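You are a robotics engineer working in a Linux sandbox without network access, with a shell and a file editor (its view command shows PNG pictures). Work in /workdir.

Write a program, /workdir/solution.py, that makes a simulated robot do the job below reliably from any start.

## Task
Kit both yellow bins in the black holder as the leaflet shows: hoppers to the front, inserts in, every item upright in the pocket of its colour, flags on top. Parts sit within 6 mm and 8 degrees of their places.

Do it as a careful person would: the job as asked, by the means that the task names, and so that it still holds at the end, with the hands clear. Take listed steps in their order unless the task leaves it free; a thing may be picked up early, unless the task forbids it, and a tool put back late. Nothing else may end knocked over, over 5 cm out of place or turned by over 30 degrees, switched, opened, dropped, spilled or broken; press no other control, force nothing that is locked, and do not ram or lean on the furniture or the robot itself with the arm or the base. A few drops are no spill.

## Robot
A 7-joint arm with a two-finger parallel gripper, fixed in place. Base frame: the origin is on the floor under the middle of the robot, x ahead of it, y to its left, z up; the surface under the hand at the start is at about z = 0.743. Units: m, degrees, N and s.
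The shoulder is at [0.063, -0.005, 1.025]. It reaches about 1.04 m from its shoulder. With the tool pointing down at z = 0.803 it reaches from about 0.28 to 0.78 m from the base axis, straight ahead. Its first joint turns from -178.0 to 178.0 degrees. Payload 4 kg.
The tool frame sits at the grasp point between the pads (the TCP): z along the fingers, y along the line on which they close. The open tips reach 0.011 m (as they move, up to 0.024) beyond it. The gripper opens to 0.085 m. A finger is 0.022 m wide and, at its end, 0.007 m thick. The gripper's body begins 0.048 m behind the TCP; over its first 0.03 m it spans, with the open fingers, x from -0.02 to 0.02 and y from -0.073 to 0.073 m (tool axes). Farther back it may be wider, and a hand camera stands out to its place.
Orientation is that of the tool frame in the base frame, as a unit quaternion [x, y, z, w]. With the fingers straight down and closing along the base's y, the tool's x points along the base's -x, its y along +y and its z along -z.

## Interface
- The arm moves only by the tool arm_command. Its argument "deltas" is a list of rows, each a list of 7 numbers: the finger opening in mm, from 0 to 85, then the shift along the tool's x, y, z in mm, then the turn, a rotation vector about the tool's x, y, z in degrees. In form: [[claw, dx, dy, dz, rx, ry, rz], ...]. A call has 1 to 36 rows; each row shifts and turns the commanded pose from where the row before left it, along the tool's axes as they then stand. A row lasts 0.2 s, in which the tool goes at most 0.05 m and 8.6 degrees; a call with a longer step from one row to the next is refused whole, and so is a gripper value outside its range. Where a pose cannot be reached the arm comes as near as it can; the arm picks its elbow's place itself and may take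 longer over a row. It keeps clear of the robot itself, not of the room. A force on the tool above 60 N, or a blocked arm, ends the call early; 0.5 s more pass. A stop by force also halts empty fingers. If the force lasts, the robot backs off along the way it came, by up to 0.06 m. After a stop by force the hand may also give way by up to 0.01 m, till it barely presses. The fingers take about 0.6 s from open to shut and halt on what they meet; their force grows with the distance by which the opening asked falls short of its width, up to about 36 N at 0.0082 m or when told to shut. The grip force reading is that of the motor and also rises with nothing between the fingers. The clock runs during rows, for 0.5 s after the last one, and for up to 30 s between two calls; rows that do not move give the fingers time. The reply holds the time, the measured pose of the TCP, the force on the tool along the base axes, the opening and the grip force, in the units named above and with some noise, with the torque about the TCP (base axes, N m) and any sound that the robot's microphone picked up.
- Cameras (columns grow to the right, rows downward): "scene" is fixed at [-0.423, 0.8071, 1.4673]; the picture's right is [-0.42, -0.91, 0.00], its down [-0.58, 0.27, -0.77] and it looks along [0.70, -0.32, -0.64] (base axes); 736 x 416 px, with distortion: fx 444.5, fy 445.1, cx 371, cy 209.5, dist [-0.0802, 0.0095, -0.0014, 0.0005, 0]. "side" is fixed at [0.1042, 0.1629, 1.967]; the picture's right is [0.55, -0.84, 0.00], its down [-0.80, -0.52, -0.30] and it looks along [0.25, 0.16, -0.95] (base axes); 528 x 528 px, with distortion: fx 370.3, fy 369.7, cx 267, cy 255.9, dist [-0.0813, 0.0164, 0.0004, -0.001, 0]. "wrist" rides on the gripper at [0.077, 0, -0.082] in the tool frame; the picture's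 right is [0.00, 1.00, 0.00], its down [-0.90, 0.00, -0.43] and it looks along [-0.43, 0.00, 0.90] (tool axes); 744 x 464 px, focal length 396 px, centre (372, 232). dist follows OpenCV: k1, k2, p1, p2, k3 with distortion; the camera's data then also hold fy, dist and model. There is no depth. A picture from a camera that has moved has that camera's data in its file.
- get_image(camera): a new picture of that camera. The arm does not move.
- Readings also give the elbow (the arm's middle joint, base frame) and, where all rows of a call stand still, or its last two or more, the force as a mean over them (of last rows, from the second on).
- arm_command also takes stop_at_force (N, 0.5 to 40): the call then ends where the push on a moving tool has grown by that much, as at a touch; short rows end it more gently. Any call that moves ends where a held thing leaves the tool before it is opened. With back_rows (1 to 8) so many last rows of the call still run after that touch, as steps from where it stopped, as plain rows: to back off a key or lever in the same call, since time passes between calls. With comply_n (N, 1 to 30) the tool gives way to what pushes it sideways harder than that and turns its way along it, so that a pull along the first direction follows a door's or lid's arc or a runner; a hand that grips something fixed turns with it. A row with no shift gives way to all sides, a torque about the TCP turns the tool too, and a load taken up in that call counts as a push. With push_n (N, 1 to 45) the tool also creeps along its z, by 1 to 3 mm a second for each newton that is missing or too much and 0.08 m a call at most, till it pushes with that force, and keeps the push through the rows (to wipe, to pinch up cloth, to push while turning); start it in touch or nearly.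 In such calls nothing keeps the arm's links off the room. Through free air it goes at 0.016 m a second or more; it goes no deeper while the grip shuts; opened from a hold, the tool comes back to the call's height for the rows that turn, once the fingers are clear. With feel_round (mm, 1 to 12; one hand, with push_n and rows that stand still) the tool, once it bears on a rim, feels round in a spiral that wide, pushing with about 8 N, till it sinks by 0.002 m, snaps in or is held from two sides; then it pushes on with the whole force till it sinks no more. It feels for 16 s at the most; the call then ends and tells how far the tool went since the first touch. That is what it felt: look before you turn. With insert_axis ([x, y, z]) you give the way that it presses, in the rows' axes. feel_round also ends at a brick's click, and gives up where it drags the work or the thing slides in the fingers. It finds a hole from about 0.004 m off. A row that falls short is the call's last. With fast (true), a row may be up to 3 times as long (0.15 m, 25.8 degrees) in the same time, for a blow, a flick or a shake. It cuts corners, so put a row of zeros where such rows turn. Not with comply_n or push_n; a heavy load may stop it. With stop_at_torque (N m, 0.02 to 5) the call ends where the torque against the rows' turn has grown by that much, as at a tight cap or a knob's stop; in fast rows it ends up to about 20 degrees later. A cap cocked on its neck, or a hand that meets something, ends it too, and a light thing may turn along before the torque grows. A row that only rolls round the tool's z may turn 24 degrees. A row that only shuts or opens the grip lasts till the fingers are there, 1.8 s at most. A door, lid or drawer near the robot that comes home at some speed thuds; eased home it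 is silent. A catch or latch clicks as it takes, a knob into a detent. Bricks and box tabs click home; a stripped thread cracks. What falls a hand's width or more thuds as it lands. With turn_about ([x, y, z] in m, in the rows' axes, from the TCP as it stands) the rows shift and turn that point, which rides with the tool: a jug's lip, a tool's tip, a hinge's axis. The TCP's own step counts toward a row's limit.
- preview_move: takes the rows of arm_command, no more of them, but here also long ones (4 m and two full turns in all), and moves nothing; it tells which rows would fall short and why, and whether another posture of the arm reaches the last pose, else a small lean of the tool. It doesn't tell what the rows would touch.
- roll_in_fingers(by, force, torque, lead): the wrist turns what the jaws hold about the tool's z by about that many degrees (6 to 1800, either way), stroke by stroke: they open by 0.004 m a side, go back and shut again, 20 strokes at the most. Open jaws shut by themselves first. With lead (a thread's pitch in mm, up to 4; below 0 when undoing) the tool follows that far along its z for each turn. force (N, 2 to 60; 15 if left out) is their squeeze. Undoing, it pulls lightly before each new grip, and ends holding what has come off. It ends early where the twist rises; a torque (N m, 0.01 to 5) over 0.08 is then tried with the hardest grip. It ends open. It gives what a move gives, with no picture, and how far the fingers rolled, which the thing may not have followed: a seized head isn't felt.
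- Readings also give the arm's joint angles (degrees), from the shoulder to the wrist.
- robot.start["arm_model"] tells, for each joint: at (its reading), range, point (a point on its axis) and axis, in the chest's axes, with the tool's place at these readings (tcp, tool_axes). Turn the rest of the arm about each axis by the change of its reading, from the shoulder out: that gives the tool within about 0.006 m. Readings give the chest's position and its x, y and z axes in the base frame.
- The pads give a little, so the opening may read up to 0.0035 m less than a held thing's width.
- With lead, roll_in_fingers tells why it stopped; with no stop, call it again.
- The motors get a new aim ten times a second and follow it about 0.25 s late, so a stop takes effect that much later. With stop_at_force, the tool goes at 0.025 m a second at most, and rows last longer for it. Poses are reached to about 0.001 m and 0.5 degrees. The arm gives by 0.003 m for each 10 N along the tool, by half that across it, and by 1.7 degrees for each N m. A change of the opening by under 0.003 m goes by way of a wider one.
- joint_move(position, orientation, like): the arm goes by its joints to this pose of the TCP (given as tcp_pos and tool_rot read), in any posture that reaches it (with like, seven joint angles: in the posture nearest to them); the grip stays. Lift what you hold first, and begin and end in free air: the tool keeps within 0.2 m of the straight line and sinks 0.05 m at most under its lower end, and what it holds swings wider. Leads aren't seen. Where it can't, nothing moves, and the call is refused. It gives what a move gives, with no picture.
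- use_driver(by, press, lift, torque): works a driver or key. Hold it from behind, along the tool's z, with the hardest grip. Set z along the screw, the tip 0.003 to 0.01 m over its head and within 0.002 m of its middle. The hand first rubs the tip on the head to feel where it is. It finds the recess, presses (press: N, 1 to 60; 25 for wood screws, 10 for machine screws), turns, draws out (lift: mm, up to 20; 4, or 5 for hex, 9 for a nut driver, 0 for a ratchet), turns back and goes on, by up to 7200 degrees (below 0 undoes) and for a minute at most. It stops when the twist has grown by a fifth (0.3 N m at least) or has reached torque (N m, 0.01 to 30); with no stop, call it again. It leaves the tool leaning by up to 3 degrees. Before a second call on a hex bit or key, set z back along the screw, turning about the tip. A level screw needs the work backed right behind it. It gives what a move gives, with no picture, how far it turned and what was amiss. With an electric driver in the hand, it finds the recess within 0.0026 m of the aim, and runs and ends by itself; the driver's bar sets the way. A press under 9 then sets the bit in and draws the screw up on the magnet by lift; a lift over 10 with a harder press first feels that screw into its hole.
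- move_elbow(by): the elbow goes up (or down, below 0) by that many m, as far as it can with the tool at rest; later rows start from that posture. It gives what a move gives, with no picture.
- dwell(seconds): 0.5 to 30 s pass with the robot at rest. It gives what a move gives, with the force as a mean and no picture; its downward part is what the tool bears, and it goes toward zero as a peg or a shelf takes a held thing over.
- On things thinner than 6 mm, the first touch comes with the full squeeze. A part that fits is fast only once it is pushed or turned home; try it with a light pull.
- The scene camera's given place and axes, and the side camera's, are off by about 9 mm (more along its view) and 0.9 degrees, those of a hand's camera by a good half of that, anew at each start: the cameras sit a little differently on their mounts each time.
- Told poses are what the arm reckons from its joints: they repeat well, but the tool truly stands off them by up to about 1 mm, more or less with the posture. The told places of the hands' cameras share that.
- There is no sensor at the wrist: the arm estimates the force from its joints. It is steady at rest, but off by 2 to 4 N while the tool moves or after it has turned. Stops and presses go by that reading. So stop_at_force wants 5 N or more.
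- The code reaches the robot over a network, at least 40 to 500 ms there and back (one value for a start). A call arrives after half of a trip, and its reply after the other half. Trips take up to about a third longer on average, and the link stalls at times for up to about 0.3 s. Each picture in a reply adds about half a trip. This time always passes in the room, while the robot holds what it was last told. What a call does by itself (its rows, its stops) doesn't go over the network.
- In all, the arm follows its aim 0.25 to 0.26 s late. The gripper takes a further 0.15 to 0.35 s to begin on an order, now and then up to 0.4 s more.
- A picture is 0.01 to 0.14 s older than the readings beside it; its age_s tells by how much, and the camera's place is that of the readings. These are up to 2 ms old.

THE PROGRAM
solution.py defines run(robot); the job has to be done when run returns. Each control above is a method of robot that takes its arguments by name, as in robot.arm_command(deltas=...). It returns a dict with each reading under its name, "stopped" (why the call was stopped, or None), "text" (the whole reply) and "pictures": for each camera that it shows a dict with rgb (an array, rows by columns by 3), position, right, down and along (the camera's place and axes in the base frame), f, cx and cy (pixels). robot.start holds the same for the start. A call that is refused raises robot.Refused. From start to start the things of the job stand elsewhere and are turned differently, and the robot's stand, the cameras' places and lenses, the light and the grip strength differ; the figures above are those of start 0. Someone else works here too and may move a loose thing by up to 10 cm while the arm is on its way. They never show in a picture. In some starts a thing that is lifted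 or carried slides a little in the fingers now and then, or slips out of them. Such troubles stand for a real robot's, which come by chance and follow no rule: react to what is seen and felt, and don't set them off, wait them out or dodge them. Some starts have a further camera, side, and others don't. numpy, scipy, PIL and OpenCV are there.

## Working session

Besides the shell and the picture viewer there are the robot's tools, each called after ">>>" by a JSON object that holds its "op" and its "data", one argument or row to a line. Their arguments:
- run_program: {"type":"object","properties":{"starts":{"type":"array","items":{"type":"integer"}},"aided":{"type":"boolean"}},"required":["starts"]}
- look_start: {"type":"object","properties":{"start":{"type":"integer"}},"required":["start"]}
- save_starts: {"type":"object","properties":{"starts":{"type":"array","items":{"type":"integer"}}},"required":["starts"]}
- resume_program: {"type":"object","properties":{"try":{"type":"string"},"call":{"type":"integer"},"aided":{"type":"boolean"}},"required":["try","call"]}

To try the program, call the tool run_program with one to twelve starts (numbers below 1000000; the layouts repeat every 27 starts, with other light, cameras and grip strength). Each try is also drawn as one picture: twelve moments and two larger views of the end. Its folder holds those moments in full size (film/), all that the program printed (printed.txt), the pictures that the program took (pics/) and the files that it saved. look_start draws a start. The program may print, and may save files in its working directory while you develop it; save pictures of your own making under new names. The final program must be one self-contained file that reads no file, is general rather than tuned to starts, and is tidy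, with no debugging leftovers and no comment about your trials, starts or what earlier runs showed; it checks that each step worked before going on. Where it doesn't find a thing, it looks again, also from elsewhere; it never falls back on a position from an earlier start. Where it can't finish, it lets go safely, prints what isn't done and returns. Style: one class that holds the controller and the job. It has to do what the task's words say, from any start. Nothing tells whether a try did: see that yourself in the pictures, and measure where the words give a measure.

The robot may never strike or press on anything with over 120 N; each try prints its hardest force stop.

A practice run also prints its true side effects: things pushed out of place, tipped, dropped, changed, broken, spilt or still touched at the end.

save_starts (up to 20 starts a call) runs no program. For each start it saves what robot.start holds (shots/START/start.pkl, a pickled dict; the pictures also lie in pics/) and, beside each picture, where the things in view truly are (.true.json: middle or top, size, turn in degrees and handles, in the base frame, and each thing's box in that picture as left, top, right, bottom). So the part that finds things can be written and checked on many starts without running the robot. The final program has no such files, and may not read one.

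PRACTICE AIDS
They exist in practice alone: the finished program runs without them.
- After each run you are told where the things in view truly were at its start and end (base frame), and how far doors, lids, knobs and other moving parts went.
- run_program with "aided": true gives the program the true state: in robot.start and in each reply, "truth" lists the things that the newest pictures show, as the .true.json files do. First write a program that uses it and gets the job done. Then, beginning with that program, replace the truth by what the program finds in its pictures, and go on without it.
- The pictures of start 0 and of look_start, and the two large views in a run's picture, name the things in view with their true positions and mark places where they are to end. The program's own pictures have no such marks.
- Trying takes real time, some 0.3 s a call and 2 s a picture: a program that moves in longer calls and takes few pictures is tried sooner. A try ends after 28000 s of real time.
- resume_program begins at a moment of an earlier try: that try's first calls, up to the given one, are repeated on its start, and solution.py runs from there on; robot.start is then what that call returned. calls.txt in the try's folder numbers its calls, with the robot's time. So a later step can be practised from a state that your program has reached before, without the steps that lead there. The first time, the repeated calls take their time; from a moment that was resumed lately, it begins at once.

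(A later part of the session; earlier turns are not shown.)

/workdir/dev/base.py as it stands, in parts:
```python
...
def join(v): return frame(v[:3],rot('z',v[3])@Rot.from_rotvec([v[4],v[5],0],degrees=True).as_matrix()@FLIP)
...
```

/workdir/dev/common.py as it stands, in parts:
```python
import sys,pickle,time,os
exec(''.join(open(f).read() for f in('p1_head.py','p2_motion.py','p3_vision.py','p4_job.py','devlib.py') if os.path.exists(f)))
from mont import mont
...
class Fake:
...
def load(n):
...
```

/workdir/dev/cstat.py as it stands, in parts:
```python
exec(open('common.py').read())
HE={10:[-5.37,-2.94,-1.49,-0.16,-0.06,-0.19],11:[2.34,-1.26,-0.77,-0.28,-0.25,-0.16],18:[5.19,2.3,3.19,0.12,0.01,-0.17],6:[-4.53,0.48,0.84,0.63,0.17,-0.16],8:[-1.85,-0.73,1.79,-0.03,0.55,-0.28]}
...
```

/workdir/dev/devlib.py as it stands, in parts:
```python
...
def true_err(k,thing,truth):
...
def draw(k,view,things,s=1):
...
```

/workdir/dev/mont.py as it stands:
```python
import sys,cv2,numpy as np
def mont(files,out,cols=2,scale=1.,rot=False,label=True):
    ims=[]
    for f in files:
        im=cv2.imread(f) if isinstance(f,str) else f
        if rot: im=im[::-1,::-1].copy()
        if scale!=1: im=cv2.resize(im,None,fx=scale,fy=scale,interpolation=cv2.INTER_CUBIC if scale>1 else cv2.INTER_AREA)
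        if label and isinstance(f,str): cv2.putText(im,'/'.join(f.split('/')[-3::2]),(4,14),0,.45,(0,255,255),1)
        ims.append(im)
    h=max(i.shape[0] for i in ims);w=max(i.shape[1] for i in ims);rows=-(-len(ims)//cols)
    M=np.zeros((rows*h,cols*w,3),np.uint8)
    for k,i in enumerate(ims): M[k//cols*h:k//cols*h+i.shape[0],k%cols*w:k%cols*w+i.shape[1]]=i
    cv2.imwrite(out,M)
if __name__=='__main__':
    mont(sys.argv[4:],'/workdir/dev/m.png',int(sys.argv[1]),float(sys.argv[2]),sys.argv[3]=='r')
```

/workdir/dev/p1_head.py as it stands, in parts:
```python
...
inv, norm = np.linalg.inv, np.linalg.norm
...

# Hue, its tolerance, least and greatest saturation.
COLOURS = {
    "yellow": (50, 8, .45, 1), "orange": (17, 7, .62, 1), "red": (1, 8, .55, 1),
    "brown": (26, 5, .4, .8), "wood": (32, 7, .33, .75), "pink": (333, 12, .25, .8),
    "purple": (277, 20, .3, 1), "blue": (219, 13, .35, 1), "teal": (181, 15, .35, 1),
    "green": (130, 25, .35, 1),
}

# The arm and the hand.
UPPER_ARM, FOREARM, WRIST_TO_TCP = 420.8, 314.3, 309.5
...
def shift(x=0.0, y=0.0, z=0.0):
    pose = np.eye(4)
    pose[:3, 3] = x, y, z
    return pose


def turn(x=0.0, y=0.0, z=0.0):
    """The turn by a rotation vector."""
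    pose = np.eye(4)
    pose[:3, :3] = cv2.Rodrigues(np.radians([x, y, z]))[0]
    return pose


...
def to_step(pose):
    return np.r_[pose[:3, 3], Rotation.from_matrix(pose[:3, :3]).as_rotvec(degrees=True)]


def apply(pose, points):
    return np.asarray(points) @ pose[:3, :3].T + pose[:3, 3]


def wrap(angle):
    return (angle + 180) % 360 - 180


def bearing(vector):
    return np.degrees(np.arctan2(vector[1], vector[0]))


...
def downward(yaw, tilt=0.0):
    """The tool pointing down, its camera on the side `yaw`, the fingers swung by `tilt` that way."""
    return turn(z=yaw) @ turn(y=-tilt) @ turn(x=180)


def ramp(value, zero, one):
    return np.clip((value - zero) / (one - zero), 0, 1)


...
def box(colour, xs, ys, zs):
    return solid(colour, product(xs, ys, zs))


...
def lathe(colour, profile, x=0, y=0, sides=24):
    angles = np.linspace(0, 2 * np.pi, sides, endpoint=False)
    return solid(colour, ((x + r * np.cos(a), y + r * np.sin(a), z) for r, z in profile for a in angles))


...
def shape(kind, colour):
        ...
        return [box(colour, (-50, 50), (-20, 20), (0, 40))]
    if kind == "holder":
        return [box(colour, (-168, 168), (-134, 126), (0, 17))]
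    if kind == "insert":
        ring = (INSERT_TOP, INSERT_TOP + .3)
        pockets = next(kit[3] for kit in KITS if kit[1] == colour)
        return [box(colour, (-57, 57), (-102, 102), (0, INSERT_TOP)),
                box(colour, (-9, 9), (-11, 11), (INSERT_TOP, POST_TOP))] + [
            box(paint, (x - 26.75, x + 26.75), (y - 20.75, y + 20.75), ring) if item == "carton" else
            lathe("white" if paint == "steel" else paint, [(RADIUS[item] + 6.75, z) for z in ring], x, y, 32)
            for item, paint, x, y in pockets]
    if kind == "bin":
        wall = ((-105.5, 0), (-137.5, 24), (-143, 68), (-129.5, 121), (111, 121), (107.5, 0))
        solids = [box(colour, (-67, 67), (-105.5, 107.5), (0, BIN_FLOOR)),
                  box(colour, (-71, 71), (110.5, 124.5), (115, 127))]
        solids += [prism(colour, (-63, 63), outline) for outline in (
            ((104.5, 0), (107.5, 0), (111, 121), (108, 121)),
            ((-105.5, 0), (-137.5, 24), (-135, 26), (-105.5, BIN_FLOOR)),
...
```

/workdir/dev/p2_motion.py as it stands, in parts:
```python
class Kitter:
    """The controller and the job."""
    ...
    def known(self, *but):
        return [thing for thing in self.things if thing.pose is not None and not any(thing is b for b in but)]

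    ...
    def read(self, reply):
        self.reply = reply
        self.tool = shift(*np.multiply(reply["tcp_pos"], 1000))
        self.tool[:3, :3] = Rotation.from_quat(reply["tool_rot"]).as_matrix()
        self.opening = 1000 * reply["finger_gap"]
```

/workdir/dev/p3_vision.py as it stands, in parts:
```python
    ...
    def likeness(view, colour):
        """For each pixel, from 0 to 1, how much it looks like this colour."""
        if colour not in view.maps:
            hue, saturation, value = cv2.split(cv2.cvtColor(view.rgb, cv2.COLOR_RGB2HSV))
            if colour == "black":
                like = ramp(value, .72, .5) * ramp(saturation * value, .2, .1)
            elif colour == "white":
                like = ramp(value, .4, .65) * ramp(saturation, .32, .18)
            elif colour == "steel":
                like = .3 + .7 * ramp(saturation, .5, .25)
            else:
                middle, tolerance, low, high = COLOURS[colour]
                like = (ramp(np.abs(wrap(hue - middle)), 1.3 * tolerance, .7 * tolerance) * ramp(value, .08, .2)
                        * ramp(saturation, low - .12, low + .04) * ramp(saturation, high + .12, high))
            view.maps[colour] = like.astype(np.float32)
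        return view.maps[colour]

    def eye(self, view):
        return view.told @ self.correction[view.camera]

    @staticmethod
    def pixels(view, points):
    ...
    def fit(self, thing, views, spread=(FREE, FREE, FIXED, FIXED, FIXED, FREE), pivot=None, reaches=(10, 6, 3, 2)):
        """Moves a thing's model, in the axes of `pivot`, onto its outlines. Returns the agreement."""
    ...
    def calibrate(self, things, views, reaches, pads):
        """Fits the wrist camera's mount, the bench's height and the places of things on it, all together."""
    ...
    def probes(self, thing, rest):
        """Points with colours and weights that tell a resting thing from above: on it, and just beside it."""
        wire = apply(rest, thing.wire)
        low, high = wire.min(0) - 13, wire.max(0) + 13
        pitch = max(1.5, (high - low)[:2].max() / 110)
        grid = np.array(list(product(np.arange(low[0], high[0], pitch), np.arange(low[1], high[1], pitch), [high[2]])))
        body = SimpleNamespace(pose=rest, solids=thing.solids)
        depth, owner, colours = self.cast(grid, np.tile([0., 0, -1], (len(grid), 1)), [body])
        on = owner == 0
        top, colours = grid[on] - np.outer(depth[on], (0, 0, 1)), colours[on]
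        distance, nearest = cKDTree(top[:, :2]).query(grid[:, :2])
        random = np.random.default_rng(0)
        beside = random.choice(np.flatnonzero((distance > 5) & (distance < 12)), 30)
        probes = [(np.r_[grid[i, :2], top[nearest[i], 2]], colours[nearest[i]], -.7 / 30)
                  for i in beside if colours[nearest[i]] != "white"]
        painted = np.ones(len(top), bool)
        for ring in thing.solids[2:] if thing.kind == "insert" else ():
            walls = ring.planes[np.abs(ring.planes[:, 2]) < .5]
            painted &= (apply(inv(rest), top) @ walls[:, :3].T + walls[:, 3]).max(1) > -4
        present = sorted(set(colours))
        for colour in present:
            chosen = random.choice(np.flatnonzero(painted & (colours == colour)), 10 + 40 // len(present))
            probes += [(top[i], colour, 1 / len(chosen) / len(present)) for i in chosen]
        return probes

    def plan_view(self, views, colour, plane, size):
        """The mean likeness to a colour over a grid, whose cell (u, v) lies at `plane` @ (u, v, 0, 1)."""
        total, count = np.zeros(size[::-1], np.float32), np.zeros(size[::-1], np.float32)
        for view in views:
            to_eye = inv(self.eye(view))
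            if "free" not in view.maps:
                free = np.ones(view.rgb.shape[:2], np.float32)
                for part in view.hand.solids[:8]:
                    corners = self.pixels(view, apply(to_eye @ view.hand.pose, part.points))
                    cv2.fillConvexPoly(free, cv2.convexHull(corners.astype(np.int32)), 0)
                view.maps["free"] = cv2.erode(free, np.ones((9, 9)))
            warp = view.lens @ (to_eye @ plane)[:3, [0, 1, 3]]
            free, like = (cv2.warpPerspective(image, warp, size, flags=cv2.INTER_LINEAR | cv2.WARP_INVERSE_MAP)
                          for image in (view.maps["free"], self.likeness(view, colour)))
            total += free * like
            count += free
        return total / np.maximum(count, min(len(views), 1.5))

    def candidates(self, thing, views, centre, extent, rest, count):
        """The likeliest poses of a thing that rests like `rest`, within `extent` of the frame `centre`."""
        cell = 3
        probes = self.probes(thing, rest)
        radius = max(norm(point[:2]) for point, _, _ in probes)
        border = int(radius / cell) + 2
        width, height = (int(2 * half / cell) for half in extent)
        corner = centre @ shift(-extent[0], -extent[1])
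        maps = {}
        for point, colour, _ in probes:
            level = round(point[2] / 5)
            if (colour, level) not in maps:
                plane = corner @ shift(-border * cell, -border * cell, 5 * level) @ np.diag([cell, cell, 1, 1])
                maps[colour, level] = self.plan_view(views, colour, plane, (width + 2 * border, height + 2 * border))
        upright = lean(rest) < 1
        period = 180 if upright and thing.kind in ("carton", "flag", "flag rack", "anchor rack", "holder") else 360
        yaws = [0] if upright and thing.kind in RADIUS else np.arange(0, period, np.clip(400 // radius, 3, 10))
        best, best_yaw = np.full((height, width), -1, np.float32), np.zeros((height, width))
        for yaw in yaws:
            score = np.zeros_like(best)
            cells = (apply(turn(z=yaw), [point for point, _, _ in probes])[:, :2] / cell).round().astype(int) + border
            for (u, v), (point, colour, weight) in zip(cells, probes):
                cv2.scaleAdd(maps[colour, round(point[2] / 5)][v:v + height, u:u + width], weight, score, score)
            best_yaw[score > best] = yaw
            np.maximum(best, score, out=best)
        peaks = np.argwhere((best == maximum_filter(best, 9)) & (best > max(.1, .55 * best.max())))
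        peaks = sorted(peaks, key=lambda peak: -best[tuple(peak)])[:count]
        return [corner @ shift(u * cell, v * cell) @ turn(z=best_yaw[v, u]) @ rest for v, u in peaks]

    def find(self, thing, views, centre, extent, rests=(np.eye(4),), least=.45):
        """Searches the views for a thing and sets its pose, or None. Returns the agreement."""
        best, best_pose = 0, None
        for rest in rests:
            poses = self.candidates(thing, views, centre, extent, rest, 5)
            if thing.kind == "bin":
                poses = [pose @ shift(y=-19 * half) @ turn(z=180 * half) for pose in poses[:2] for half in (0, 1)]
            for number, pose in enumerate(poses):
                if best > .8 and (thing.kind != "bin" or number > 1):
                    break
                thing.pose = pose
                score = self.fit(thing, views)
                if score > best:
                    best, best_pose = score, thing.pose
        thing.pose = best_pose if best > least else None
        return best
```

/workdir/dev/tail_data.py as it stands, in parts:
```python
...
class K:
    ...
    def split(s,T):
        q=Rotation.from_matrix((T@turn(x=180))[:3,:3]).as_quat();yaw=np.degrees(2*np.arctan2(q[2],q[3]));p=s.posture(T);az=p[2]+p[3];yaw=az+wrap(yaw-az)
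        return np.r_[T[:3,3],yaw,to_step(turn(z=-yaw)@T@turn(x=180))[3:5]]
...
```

View /workdir/start0/pics/000_scene.png

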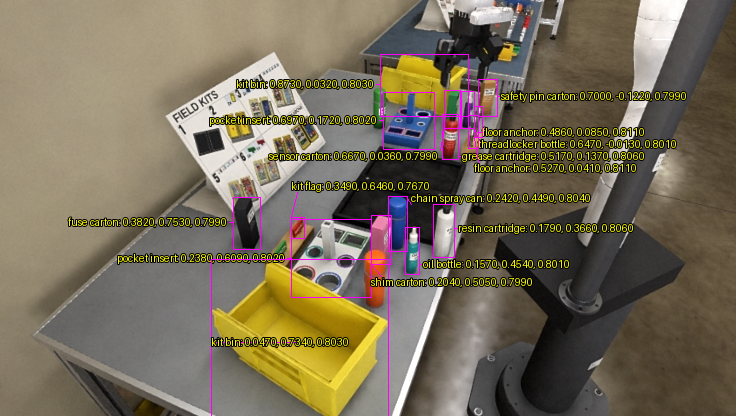

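```bash
cd /workdir/dev; time python3 offline.py 8; python3 - <<'E'
import pickle
s=pickle.load(open('../shots/0/start.pkl','rb'))
print(s['arm_model'])
print(s.keys())
E
```

```text
8 grey {'wrist': array([147.84, 145.8 , 144.44], dtype=float32)} 0.51 [-0.02 -0.24  3.94  0.06  0.41 -0.26] 741.2544770604583
[-1.89  2.14  0.25  0.3   0.58 -0.27] 743.0998673004832
[-1.85 -0.73  1.79 -0.03  0.55 -0.28] 741.128549374897 5.3442840576171875
white insert 0.09 []; blue insert 0.51 [0.1, -0.9, 1.6, -0.3]; yellow bin 0.79 [2.3, -0.4, 1.8, -0.4]; yellow bin 0.79 [-0.8, -0.5, 1.8, 0.4]; white leaflet 0.83 []; wood flag rack 0.91 []; wood anchor rack 0.82 []; green can 0.74 []; purple bottle 0.77 [-0.2, -0.7, 1.3, 0.0]; teal bottle 0.73 [0.1, -0.1, 1.3, 0.0]; red cartridge 0.02 []; blue can 0.85 [-0.5, -0.1, 1.3, 0.0]; green carton 0.91 [0.3, -0.7, 1.3, -0.2]; black carton 0.83 [0.1, -0.2, 1.3, -1.4]; white cartridge 0.37 []; orange can 0.16 []; brown carton 0.11 []; pink carton 0.80 [0.1, -0.9, 1.3, 0.8]; steel anchor 0.72 [0.1, -0.2, 1.3, 0.0]; steel anchor 0.71 [0.3, -0.7, 1.3, 0.0]; red flag 0.68 [0.3, -1.5, 1.3, 0.4]; green flag 0.66 [] 13.437195539474487
[-0.7  2.6  7.6 -0.6 -0.1  0.1]
{'at': [31.66, 9.6, -11.41, 92.47, 1.93, 78.11, 136.6], 'range': [[-175.0, 175.0], [-126.0, 126.0], [-175.0, 175.0], [2.0, 145.0], [-175.0, 175.0], [-117.0, 117.0], [-175.0, 175.0]], 'point': [[0.06, 0.0, -0.1284], [0.0628, -0.0046, 0.0], [0.096, 0.0084, 0.2074], [0.1215, 0.0315, 0.4151], [0.2656, 0.1761, 0.3724], [0.3409, 0.2473, 0.3506], [0.3408, 0.2475, 0.1831]], 'axis': [[0.0, 0.0, 1.0], [-0.5249, 0.8512, 0.0], [-0.1419, -0.0875, -0.986], [-0.6806, 0.7319, 0.033], [-0.712, -0.6713, 0.2058], [-0.686, 0.7276, 0.0001], [-0.0001, -0.0002, 1.0]], 'slides': [False, False, False, False, False, False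, False], 'tcp': [0.3408, 0.2475, 0.0411], 'tool_axes': [[-1.0, 0.0015, -0.0001], [0.0015, 1.0, 0.0002], [0.0001, 0.0002, -1.0]]}
dict_keys(['stopped', 'text', 'time', 'tcp_pos', 'tool_rot', 'wrist_force', 'moment', 'finger_gap', 'grasp_force', 'joint angles', 'elbow', 'chest position', 'chest axes', 'pictures', 'arm_model'])
real	0m15.294s
user	0m16.272s
sys	0m0.843s
```

View /workdir/dev/m.png

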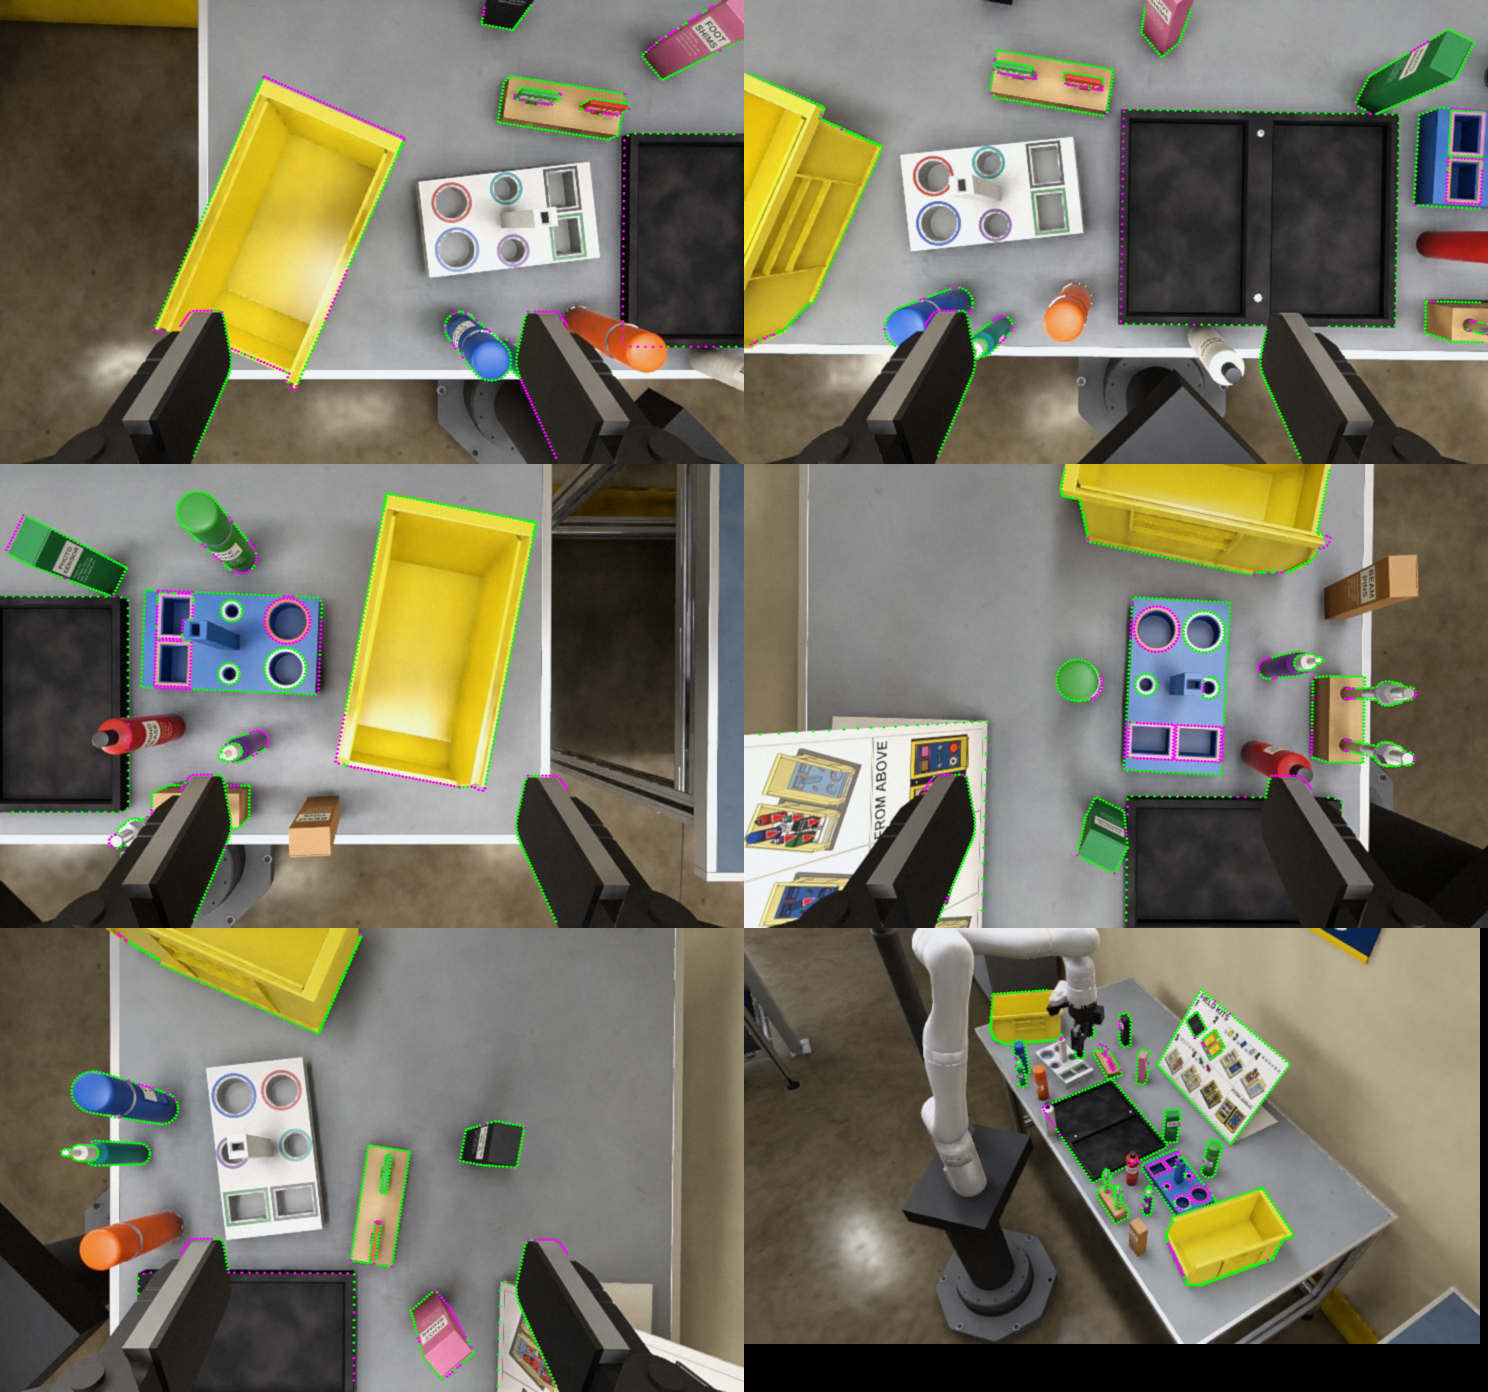

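```bash
cd /workdir/dev; python3 - <<'E'
import re
p=open('p1_head.py').read()
a=p.index('# Hue, its tolerance');b=p.index('# The arm and the hand')
p=p[:a]+'''# Hue, its tolerance, least and greatest saturation.
COLOURS = {
    "yellow": (50, 8, .45, 1), "orange": (17, 8, .6, 1), "red": (2, 10, .5, 1),
    "brown": (28, 7, .42, .8), "wood": (33, 7, .36, .75), "pink": (338, 14, .3, .75),
    "purple": (277, 22, .3, 1), "blue": (220, 15, .35, 1), "teal": (177, 17, .35, 1),
    "green": (128, 28, .33, 1),
}

'''+p[b:]
p=p.replace('''box(paint, (x - 26.75''','''box("pale " + paint, (x - 26.75''').replace('''lathe("white" if paint == "steel" else paint, [''','''lathe("white" if paint in ("steel", "white") else "pale " + paint, [''')
open('p1_head.py','w').write(p)
p=open('p3_vision.py').read()
a=p.index('            if colour == "black":');b=p.index('            view.maps[colour] = like')
p=p[:a]+'''            if colour == "black":
                like = ramp(value, .9, .5) * ramp(saturation * value, .2, .1)
            elif colour == "pale black":
                like = ramp(value, 1.25, 1) * ramp(saturation, .32, .18)
            elif colour == "white":
                like = ramp(value, .4, .65) * ramp(saturation, .32, .18)
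            elif colour == "bright":
                like = ramp(value, 1.05, 1.25) * ramp(saturation, .32, .18)
            elif colour == "steel":
                like = .3 + .7 * ramp(saturation, .5, .25)
            else:
                middle, tolerance, low, high = COLOURS[colour.split()[-1]]
                if colour.startswith("pale"):
                    middle, tolerance, low = middle - 4, tolerance + 14, .16
                like = (ramp(np.abs(wrap(hue - middle)), 1.3 * tolerance, .7 * tolerance) * ramp(value, .08, .2)
                        * ramp(saturation, .5 * low, low) * ramp(saturation, high + .12, high))
'''+p[b:]
p=p.replace('"U8"','"U12"')
a=p.index('        present = sorted(set(colours))');b=p.index('    def plan_view')
p=p[:a]+'''        present = sorted(set(colours))
        for colour in present:
            chosen = random.choice(np.flatnonzero(painted & (colours == colour)), 10 + 40 // len(present))
            probes += [(top[i], colour, 1 / len(chosen) / len(present)) for i in chosen]
        if thing.kind in ("can", "cartridge", "bottle", "carton") and thing.colour != "white":
            probes += [(top[i] * (.7, .7, 0) + (0, 0, share * wire[:, 2].max()), thing.colour, 1 / 24)
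                       for share in (.1, .35, .6) for i in random.choice(len(top), 8)]
        return probes

'''+p[b:]
p=p.replace('''top, colours = grid[on] - np.outer(depth[on], (0, 0, 1)), colours[on]''','''top, colours = grid[on] - np.outer(depth[on], (0, 0, 1)), np.where(colours == "white", "bright", colours)[on]''')
p=p.replace('''        probes = [(np.r_[grid[i, :2], top[nearest[i], 2]], colours[nearest[i]], -.7 / 30)
                  for i in beside if colours[nearest[i]] != "white"]''','''        probes = [(np.r_[grid[i, :2], top[nearest[i], 2]], colours[nearest[i]], -.7 / 30) for i in beside]''')
open('p3_vision.py','w').write(p)
E
cat > offline.py <<'E'
exec(open('common.py').read())
for n in map(int,sys.argv[1:]):
    r,k,V,tr=load(n);t0=time.time()
    sc=k.find(k.holder,V[2:3],shift(*V[2].told[:2,3],k.table),(500,500),least=.3)
    if k.holder.pose[:2,1]@k.holder.pose[:2,3]<0: k.holder.pose=k.holder.pose@shift(y=-8)@turn(z=180)
    k.calibrate([k.holder],V,(24,16,10,5),False);print(n,round(sc,2),to_step(k.correction['wrist']).round(2),k.table)
    for v in V: v.maps.pop('free',0)
    C=k.holder.pose@shift(y=120);res=[]
    for t in k.inserts: res.append((t,k.find(t,V,C,(750,330))))
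    k.calibrate(k.known(),V,(5,3,2),False);print(to_step(k.correction['wrist']).round(2),k.table)
    for t,x in zip(k.bins,(-450,450)): res.append((t,k.find(t,V,C@shift(x),(330,330))))
    res.append((k.leaflet,k.find(k.leaflet,V,C@shift(y=200),(400,200))))
    for t in [*k.racks.values(),k.spare]+[t for t in k.items if t.kind!='anchor']: res.append((t,k.find(t,V,C,(750,330))))
    k.calibrate(k.known(k.leaflet,k.holder,*k.bins),V,(3,2,2),False);print(to_step(k.correction['wrist']).round(2),k.table)
    for t,x in zip(k.items[6:8]+k.flags,(-30,30,40,-40)):
        rk=k.racks[t.kind]
        if t.kind=='flag': res.append((t,k.find(t,V,rk.pose,(80,40),[shift(z=6)])))
        else: t.pose=rk.pose@shift(x,0,6);res.append((t,k.fit(t,V,reaches=(3,2))))
    print('; '.join(f"{t.name} {s:.2f} {(true_err(k,t,tr) or [])[:4]}".replace(', ',' ') for t,s in res),time.time()-t0)
    mont([draw(k,v,k.known()+[v.hand]) for v in [V[1],V[2],V[4],V[5]]],'m.png',2)
E
python3 offline.py 10 11 18 6 8
```

```text
10 0.71 [-3.91 -2.33  0.2  -0.07 -0.15 -0.2 ] 740.2101047426257
[-5.65 -2.1  -2.64 -0.06 -0.02 -0.17] 741.3583030152278
[-5.67 -2.37 -2.62 -0.1  -0.02 -0.17] 741.4252762408571
white insert 0.88 [-0.2 1.0 1.9 0.4]; blue insert 0.82 [0.0 1.1 1.9 -0.2]; yellow bin 0.52 [14.1 -0.7 0.7 179.9]; yellow bin 0.47 [-17.9 -4.3 0.7 -179.7]; white leaflet 0.75 []; wood flag rack 0.96 []; wood anchor rack 0.77 []; green can 0.81 []; purple bottle 0.86 [-0.1 1.2 0.3 0.0]; teal bottle 0.82 [-0.7 1.0 0.3 0.0]; red cartridge 0.87 [-0.3 0.7 0.8 0.0]; blue can 0.83 [-1.9 1.0 0.3 0.0]; green carton 0.91 [-0.4 1.4 0.3 0.1]; black carton 0.81 [144.7 -262.3 0.3 -44.6]; white cartridge 0.84 [-0.2 1.0 0.8 0.0]; orange can 0.77 []; brown carton 0.94 [-0.3 1.6 0.3 0.1]; pink carton 0.56 [0.1 0.9 0.3 0.2]; steel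 anchor 0.07 [284.4 443.6 0.3 0.0]; steel anchor 0.09 [291.0 504.1 0.3 0.0]; red flag 0.85 [-0.6 1.8 0.3 0.6]; green flag 0.70 [] 16.071051359176636
11 0.63 [ 1.59  0.37  0.82 -0.12 -0.17 -0.17] 740.8127763258624
[ 3.02  0.11 -1.09 -0.09 -0.24 -0.15] 740.4993932697193
[ 3.1  -0.47 -1.3  -0.15 -0.25 -0.14] 740.2746859617841
white insert 0.78 [0.6 -2.0 0.8 0.2]; blue insert 0.84 [-0.1 -1.6 0.8 -0.1]; yellow bin 0.50 [4.8 2.1 1.3 -0.5]; yellow bin 0.46 [4.7 0.2 1.3 -0.1]; white leaflet 0.87 []; wood flag rack 0.91 []; wood anchor rack 0.72 []; green can 0.76 []; purple bottle 0.84 [0.1 -0.9 0.6 0.0]; teal bottle 0.65 [0.8 -1.5 0.6 0.0]; red cartridge 0.78 [-0.4 -1.2 1.1 0.0]; blue can 0.83 [0.4 -1.5 0.6 0.0]; green carton 0.88 [0.4 -1.2 0.6 0.5]; black carton 0.85 [0.1 -1.6 0.6 -0.9]; white cartridge 0.09 []; orange can 0.74 []; brown carton 0.89 [0.0 -1.3 0.6 -0.0]; pink carton 0.94 [0.3 -1.9 0.6 -0.1]; steel anchor 0.78 [0.1 -1.6 0.6 0.0]; steel anchor 0.82 [0.7 -1.8 0.6 0.0]; red flag 0.86 [-0.2 -1.6 0.6 -0.8]; green flag 0.62 [] 15.905872106552124
18 0.52 [ 3.77  1.28  4.26 -0.    0.15 -0.18] 741.2069832366885
[ 5.68  3.46  4.15  0.23 -0.02 -0.2 ] 739.5098615289622
[ 5.27  2.22  4.84  0.08  0.02 -0.21] 738.186096403021
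white insert 0.81 [0.2 0.1 -1.3 0.4]; blue insert 0.81 [0.5 -1.1 -1.3 0.4]; yellow bin 0.85 [-0.3 -0.9 1.7 0.3]; yellow bin 0.76 [0.2 -1.7 1.7 -0.4]; white leaflet 0.83 []; wood flag rack 0.79 []; wood anchor rack 0.63 []; green can 0.69 []; purple bottle 0.85 [0.4 -1.1 -0.1 0.0]; teal bottle 0.84 [-0.5 -0.4 -0.1 0.0]; red cartridge 0.82 [0.8 -0.8 0.4 0.0]; blue can 0.81 [-0.1 -0.6 -0.1 0.0]; green carton 0.82 [0.2 -0.7 -0.1 -1.1]; black carton 0.81 [16.1 -502.0 -0.1 -79.1]; white cartridge 0.03 []; orange can 0.76 []; brown carton 0.30 []; pink carton 0.88 [0.1 0.0 -0.1 -0.3]; steel anchor 0.76 [0.4 -0.6 -0.1 0.0]; steel anchor 0.45 [0.3 -0.9 -0.1 0.0]; red flag 0.85 [-0.4 -0.7 -0.1 0.7]; green flag 0.67 [] 17.20354652404785
6 0.66 [-3.82 -1.44  2.79  0.43  0.07 -0.16] 741.0429299458307
[-4.41  2.29 -0.29  0.82  0.14 -0.15] 741.6990149625967
[-4.53  1.74 -1.27  0.76  0.13 -0.13] 742.4881971205441
white insert 0.84 [-1.2 -1.0 3.0 -0.0]; blue insert 0.76 [-2.6 -0.3 3.0 0.0]; yellow bin 0.85 [-1.8 -0.9 1.5 0.0]; yellow bin 0.84 [-1.9 0.3 1.5 -0.1]; white leaflet 0.84 []; wood flag rack 0.89 []; wood anchor rack 0.82 []; green can 0.82 []; purple bottle 0.68 [-2.3 -0.3 1.8 0.0]; teal bottle 0.71 [-2.0 -1.0 1.8 0.0]; red cartridge 0.86 [-1.7 -0.2 2.3 0.0]; blue can 0.80 [-2.0 -0.6 1.8 0.0]; green carton 0.79 [-1.7 -0.4 1.8 -0.2]; black carton 0.84 [-1.0 -0.4 1.8 0.6]; white cartridge 0.93 [-1.8 -0.9 2.3 0.0]; orange can 0.74 []; brown carton 0.90 [-3.1 0.8 1.8 -0.6]; pink carton 0.94 [-1.7 -1.0 1.8 0.0]; steel anchor 0.68 [-2.1 0.0 1.8 0.0]; steel anchor 0.75 [-1.8 -0.1 1.8 0.0]; red flag 0.78 [-2.3 -1.1 1.8 -1.2]; green flag 0.63 [] 13.054934740066528
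8 0.59 [ 0.45 -0.58  3.87  0.04  0.38 -0.28] 741.4723673215162
[-0.9  -0.07  1.68  0.03  0.44 -0.29] 740.3540906744381
[-0.99 -0.38  1.48 -0.01  0.45 -0.3 ] 739.826138493592
white insert 0.79 [-0.4 -0.5 0.3 -0.1]; blue insert 0.72 [0.2 -1.1 0.3 -0.3]; yellow bin 0.78 [2.3 -0.5 2.0 -0.4]; yellow bin 0.81 [-0.9 -0.6 2.0 0.3]; white leaflet 0.83 []; wood flag rack 0.92 []; wood anchor rack 0.84 []; green can 0.80 []; purple bottle 0.83 [-0.3 -0.9 0.9 0.0]; teal bottle 0.76 [0.1 -0.5 0.9 0.0]; red cartridge 0.89 [-0.7 -0.5 1.4 0.0]; blue can 0.88 [-0.7 -0.5 0.9 0.0]; green carton 0.90 [0.2 -0.8 0.9 -0.2]; black carton 0.80 [0.0 -0.2 0.9 -1.4]; white cartridge 0.83 [0.5 -0.4 1.4 0.0]; orange can 0.70 []; brown carton 0.92 [0.3 -0.8 0.9 -0.4]; pink carton 0.94 [0.1 -1.0 0.9 0.7]; steel anchor 0.74 [0.2 -0.6 0.9 0.0]; steel anchor 0.74 [0.0 -0.2 0.9 0.0]; red flag 0.85 [0.2 -1.4 0.9 0.5]; green flag 0.73 [] 11.482587575912476
```

```bash
cd /workdir/dev; python3 offline.py 10 >/dev/null; python3 - <<'E'
import pickle
D=pickle.load(open('../runs/006_start10/views.pkl','rb'))
for i in (0,4,8):
  print([(t['name'],t['centre']) for t in D[i]['truth'] if 'fuse' in t['name'] or 'bin' in t['name'] or 'anchor' in t['name']])
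E
```

```text
[('kit bin', [0.46, 0.439, 0.803]), ('fuse carton', [0.424, 0.247, 0.799]), ('kit bin', [0.556, -0.656, 0.803]), ('floor anchor', [0.356, -0.329, 0.811]), ('floor anchor', [0.377, -0.386, 0.811])]
[('kit bin', [0.46, 0.439, 0.803]), ('fuse carton', [0.424, 0.247, 0.799]), ('kit bin', [0.556, -0.656, 0.803]), ('floor anchor', [0.356, -0.329, 0.811]), ('floor anchor', [0.377, -0.386, 0.811])]
[('kit bin', [0.46, 0.439, 0.803]), ('fuse carton', [0.424, 0.247, 0.799]), ('kit bin', [0.556, -0.656, 0.803]), ('floor anchor', [0.356, -0.329, 0.811]), ('floor anchor', [0.377, -0.386, 0.811])]
```

View /workdir/dev/m.png

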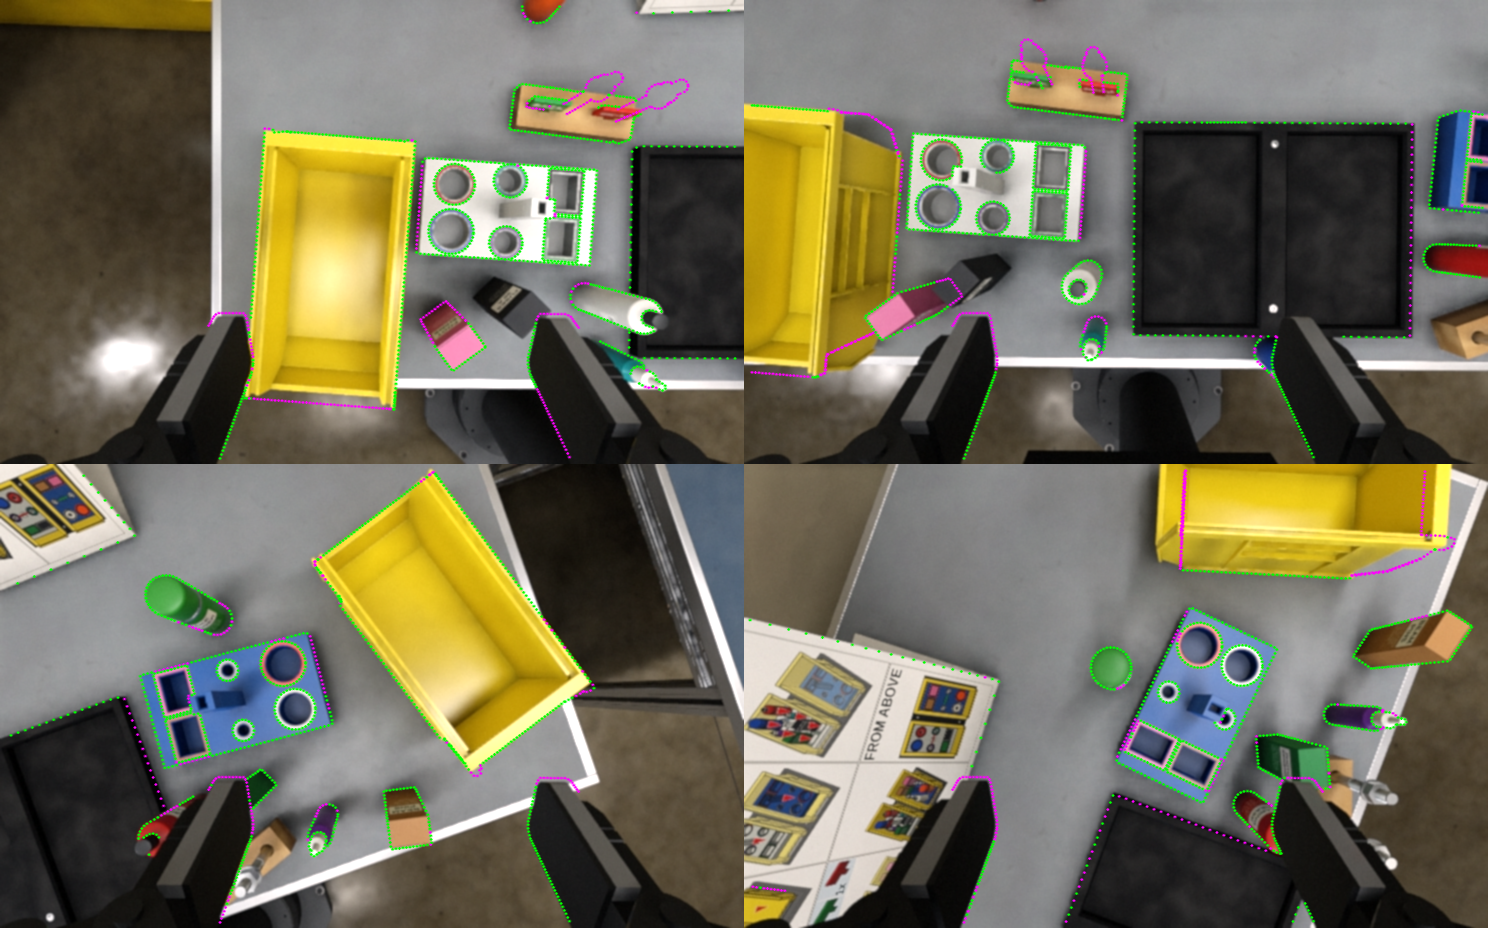

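```bash
cd /workdir/dev; python3 - <<'E'
p=open('p3_vision.py').read()
p=p.replace('''        peaks = np.argwhere(''','''        for other in self.known(thing, self.racks.get(thing.kind)) if thing.kind != "holder" else ():
            footprint = apply(inv(corner) @ other.pose, other.wire)[:, :2] / cell
            cv2.fillConvexPoly(best, cv2.convexHull(footprint.astype(np.int32)), -1)
        peaks = np.argwhere(''')
p=p.replace('''                score = self.fit(thing, views)
''','''                score = self.fit(thing, views, reaches=(16, 12, 8, 5, 3, 2) if thing.high[0] > 55 else (9, 6, 3, 2))
''')
open('p3_vision.py','w').write(p)
E
python3 offline.py 10 11 18 | grep insert | tr ';' '\n' | awk '{s=0; for(i=1;i<=NF;i++) if($i ~ /^0\.[0-9][0-9]$/){s=$i;break}; if (s<0.7 || $0 ~ /bin|black/) print}'
cat >> p2_motion.py <<'E'

    # ---------------------------------------------------------------- reach and room

    def joints(self, pose):
        """The joint angles that reach a pose with the elbow up and clear of their limits, or None."""
        x, y, along = pose[:3, :3].T
        wrist = pose[:3, 3] - WRIST_TO_TCP * along - self.shoulder
        span = norm(wrist)
        if not 262 < span < 724:
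            return None
        rise = np.arcsin(wrist[2] / span) + np.arccos((UPPER_ARM ** 2 + span ** 2 - FOREARM ** 2) / (2 * UPPER_ARM * span))
        out, elbow, up = turn(z=bearing(wrist))[:3, :3].T
        upper = np.cos(rise) * out + np.sin(rise) * up
        fore = (wrist - UPPER_ARM * upper) / FOREARM
        hinge = np.cross(fore, along)
        angles = np.array([
            bearing(wrist), 90 - np.degrees(rise), 0, np.degrees(np.arccos(upper @ fore)),
            bearing((elbow @ hinge, np.cross(hinge, elbow) @ fore)), bearing((fore @ along, norm(hinge))),
            bearing((-hinge @ y, hinge @ x))])
        return angles if (np.abs(angles) < (130, 115, 1, 142, 140, 110, 160)).all() and angles[5] > 12 else None

    def forward(self, angles):
        """The tool's pose at these joint angles."""
        pose = shift(*1000 * self.arm["tcp"])
        pose[:3, :3] = self.arm["tool_axes"].T
        for point, axis, change in list(zip(1000 * self.arm["point"], self.arm["axis"], angles - self.arm["at"]))[::-1]:
            pose = shift(*point) @ turn(*axis * change) @ shift(*-point) @ pose
        return self.chest @ pose

    @staticmethod
    def distance(body, others, far=20.0):
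        """The gap between a body and the nearest of some others, `far` at the most."""
        gap = far
        for other in others:
            apart = apply(body.pose, body.low + body.high) - apply(other.pose, other.low + other.high)
            apart = (apart + body.pose[:3, 3] - other.pose[:3, 3]) / 2
            if norm(apart) > (norm(body.high - body.low) + norm(other.high - other.low)) / 2 + far:
                continue
            for a, b in ((body, other), (other, body)):
                points = apply(inv(b.pose) @ a.pose, a.wire)
                points = points[((points > b.low - far) & (points < b.high + far)).all(1)]
                for part in b.solids if len(points) else ():
                    gap = min(gap, (points @ part.planes[:, :3].T + part.planes[:, 3]).max(1).min())
        return gap
E
cat > t1.py <<'E'
exec(open('common.py').read())
rng=np.random.default_rng(0)
for n in (0,2,10,18,25):
    r=Fake(n);k=Kitter(r);E=[]
    for i in range(300):
        T=turn(z=rng.uniform(-60,90))@shift(rng.uniform(300,850),0,rng.uniform(800,1100))@downward(rng.uniform(-180,180),rng.uniform(-20,50))
        q=k.joints(T)
        if q is not None: E.append(np.abs(to_step(inv(T)@k.forward(q))))
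    print(n,k.shoulder,len(E),np.max(E,0).round(1))
for n in range(27):
    import json,glob
    tr=json.load(open(glob.glob(f'../shots/{n}/pics/*scene*.true.json')[0]))
    tr=tr if isinstance(tr,list) else tr.get('things',tr)
    R=lambda t:int(np.hypot(t['centre'][0]*1000-60,t['centre'][1]*1000))
    print(n,Kitter(Fake(n)).shoulder.round(),'bins',[(R(t),int(wrap(t['yaw']+270-bearing(np.array(t['centre'])-(.06,0,0))))) for t in tr if t['name']=='kit bin'],'ins',[R(t) for t in tr if 'insert' in t['name']],'flag',[R(t) for t in tr if 'flag' in t['name']],'items',min(R(t) for t in tr),sorted(R(t) for t in tr if t['name'] not in('kit bin','kit flag','pocket insert'))[-2:])
E
python3 t1.py
```

```text
 yellow bin 0.73 [0.4 0.2 0.7 -0.1]
 yellow bin 0.77 [1.3 1.5 0.7 0.3]
 black carton 0.67 [0.2 0.9 0.2 0.2]
 pink carton 0.66 [0.1 0.9 0.2 0.2]
 steel anchor 0.69 [0.0 0.4 0.2 0.0]
 green flag 0.65 [] 15.814486503601074
 yellow bin 0.70 [0.7 -1.1 1.3 -0.6]
 yellow bin 0.49 [2.6 -1.4 1.3 0.0]
 teal bottle 0.65 [0.8 -1.5 0.6 0.0]
 black carton 0.85 [0.1 -1.6 0.6 -0.9]
 white cartridge 0.20 []
 green flag 0.62 [] 13.924975395202637
 yellow bin 0.85 [-0.3 -0.9 1.7 0.3]
 yellow bin 0.75 [0.2 -1.7 1.7 -0.4]
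 wood anchor rack 0.63 []
 green can 0.68 []
 black carton 0.32 []
 white cartridge 0.18 []
 brown carton 0.30 []
 steel anchor 0.44 [0.3 -0.9 -0.1 0.0]
 green flag 0.67 [] 13.215068578720093
0 [  60.    -0.1 1024.8] 188 [1.4 1.4 0.8 0.  0.  0. ]
2 [  59.9   -0.1 1024.7] 203 [1.4 1.4 0.8 0.  0.  0. ]
10 [  59.7    0.1 1024.7] 186 [1.4 1.5 0.9 0.  0.  0. ]
18 [  60.1    0.1 1024.7] 186 [1.4 1.4 0.8 0.  0.  0. ]
25 [  59.9   -0.2 1025. ] 178 [1.4 1.4 0.7 0.  0.  0. ]
0 [  60.   -0. 1025.] bins [(734, 121), (813, -147)] ins [634, 659] flag [707] items 384 [651, 818]
1 [  60.    0. 1025.] bins [(679, -47), (796, 65)] ins [524, 642] flag [635] items 328 [608, 650]
2 [  60.   -0. 1025.] bins [(612, -54), (835, 72)] ins [529, 676] flag [681] items 305 [670, 696]
3 [  60.   -0. 1025.] bins [(790, -50), (805, 44)] ins [634, 634] flag [755] items 347 [605, 684]
4 [  60.    0. 1025.] bins [(739, -58), (695, 60)] ins [618, 594] flag [727] items 357 [596, 667]
5 [  60.   -0. 1025.] bins [(606, -29), (897, -127)] ins [535, 710] flag [618] items 313 [632, 668]
6 [  60.    0. 1025.] bins [(835, -62), (752, -123)] ins [659, 618] flag [728] items 338 [700, 816]
7 [  60.    0. 1025.] bins [(724, 127), (832, 60)] ins [606, 674] flag [719] items 351 [641, 735]
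8 [  60.    0. 1025.] bins [(716, -75), (731, 36)] ins [557, 600] flag [628] items 292 [673, 783]
9 [  60.    0. 1025.] bins [(624, -56), (704, -140)] ins [502, 553] flag [618] items 285 [595, 768]
10 [  60.    0. 1025.] bins [(593, -51), (822, -110)] ins [524, 642] flag [595] items 286 [561, 633]
11 [  60.    0. 1025.] bins [(613, -44), (943, 33)] ins [556, 718] flag [683] items 434 [755, 783]
12 [  60.    0. 1025.] bins [(676, -37), (864, -142)] ins [596, 685] flag [683] items 334 [651, 759]
13 [  60.    0. 1025.] bins [(641, -56), (871, 63)] ins [519, 690] flag [663] items 308 [646, 692]
14 [  60.   -0. 1025.] bins [(642, -36), (815, 57)] ins [599, 707] flag [678] items 435 [725, 734]
15 [  60.    0. 1025.] bins [(711, -27), (767, 50)] ins [561, 651] flag [679] items 359 [641, 666]
16 [  60.   -0. 1025.] bins [(719, -24), (788, 48)] ins [592, 658] flag [695] items 455 [702, 712]
17 [  60.    0. 1025.] bins [(786, -29), (811, 61)] ins [646, 651] flag [723] items 446 [730, 732]
18 [  60.    0. 1025.] bins [(742, -31), (804, 26)] ins [623, 631] flag [716] items 433 [701, 830]
19 [  60.    0. 1025.] bins [(798, -66), (701, 62)] ins [618, 574] flag [698] items 349 [525, 839]
20 [  60.    0. 1025.] bins [(671, -41), (824, -120)] ins [545, 674] flag [633] items 283 [701, 738]
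21 [  60.    0. 1025.] bins [(633, 155), (900, -111)] ins [577, 733] flag [681] items 365 [700, 748]
22 [  60.    0. 1025.] bins [(701, -54), (770, 32)] ins [566, 612] flag [689] items 310 [696, 706]
23 [  60.    0. 1025.] bins [(743, 123), (798, 26)] ins [583, 646] flag [682] items 434 [675, 740]
24 [  60.    0. 1025.] bins [(765, -39), (730, 49)] ins [641, 645] flag [764] items 447 [627, 676]
25 [  60.   -0. 1025.] bins [(661, 159), (826, 54)] ins [545, 661] flag [691] items 323 [623, 632]
26 [  60.   -0. 1025.] bins [(847, -35), (762, 18)] ins [659, 631] flag [738] items 380 [576, 644]
```

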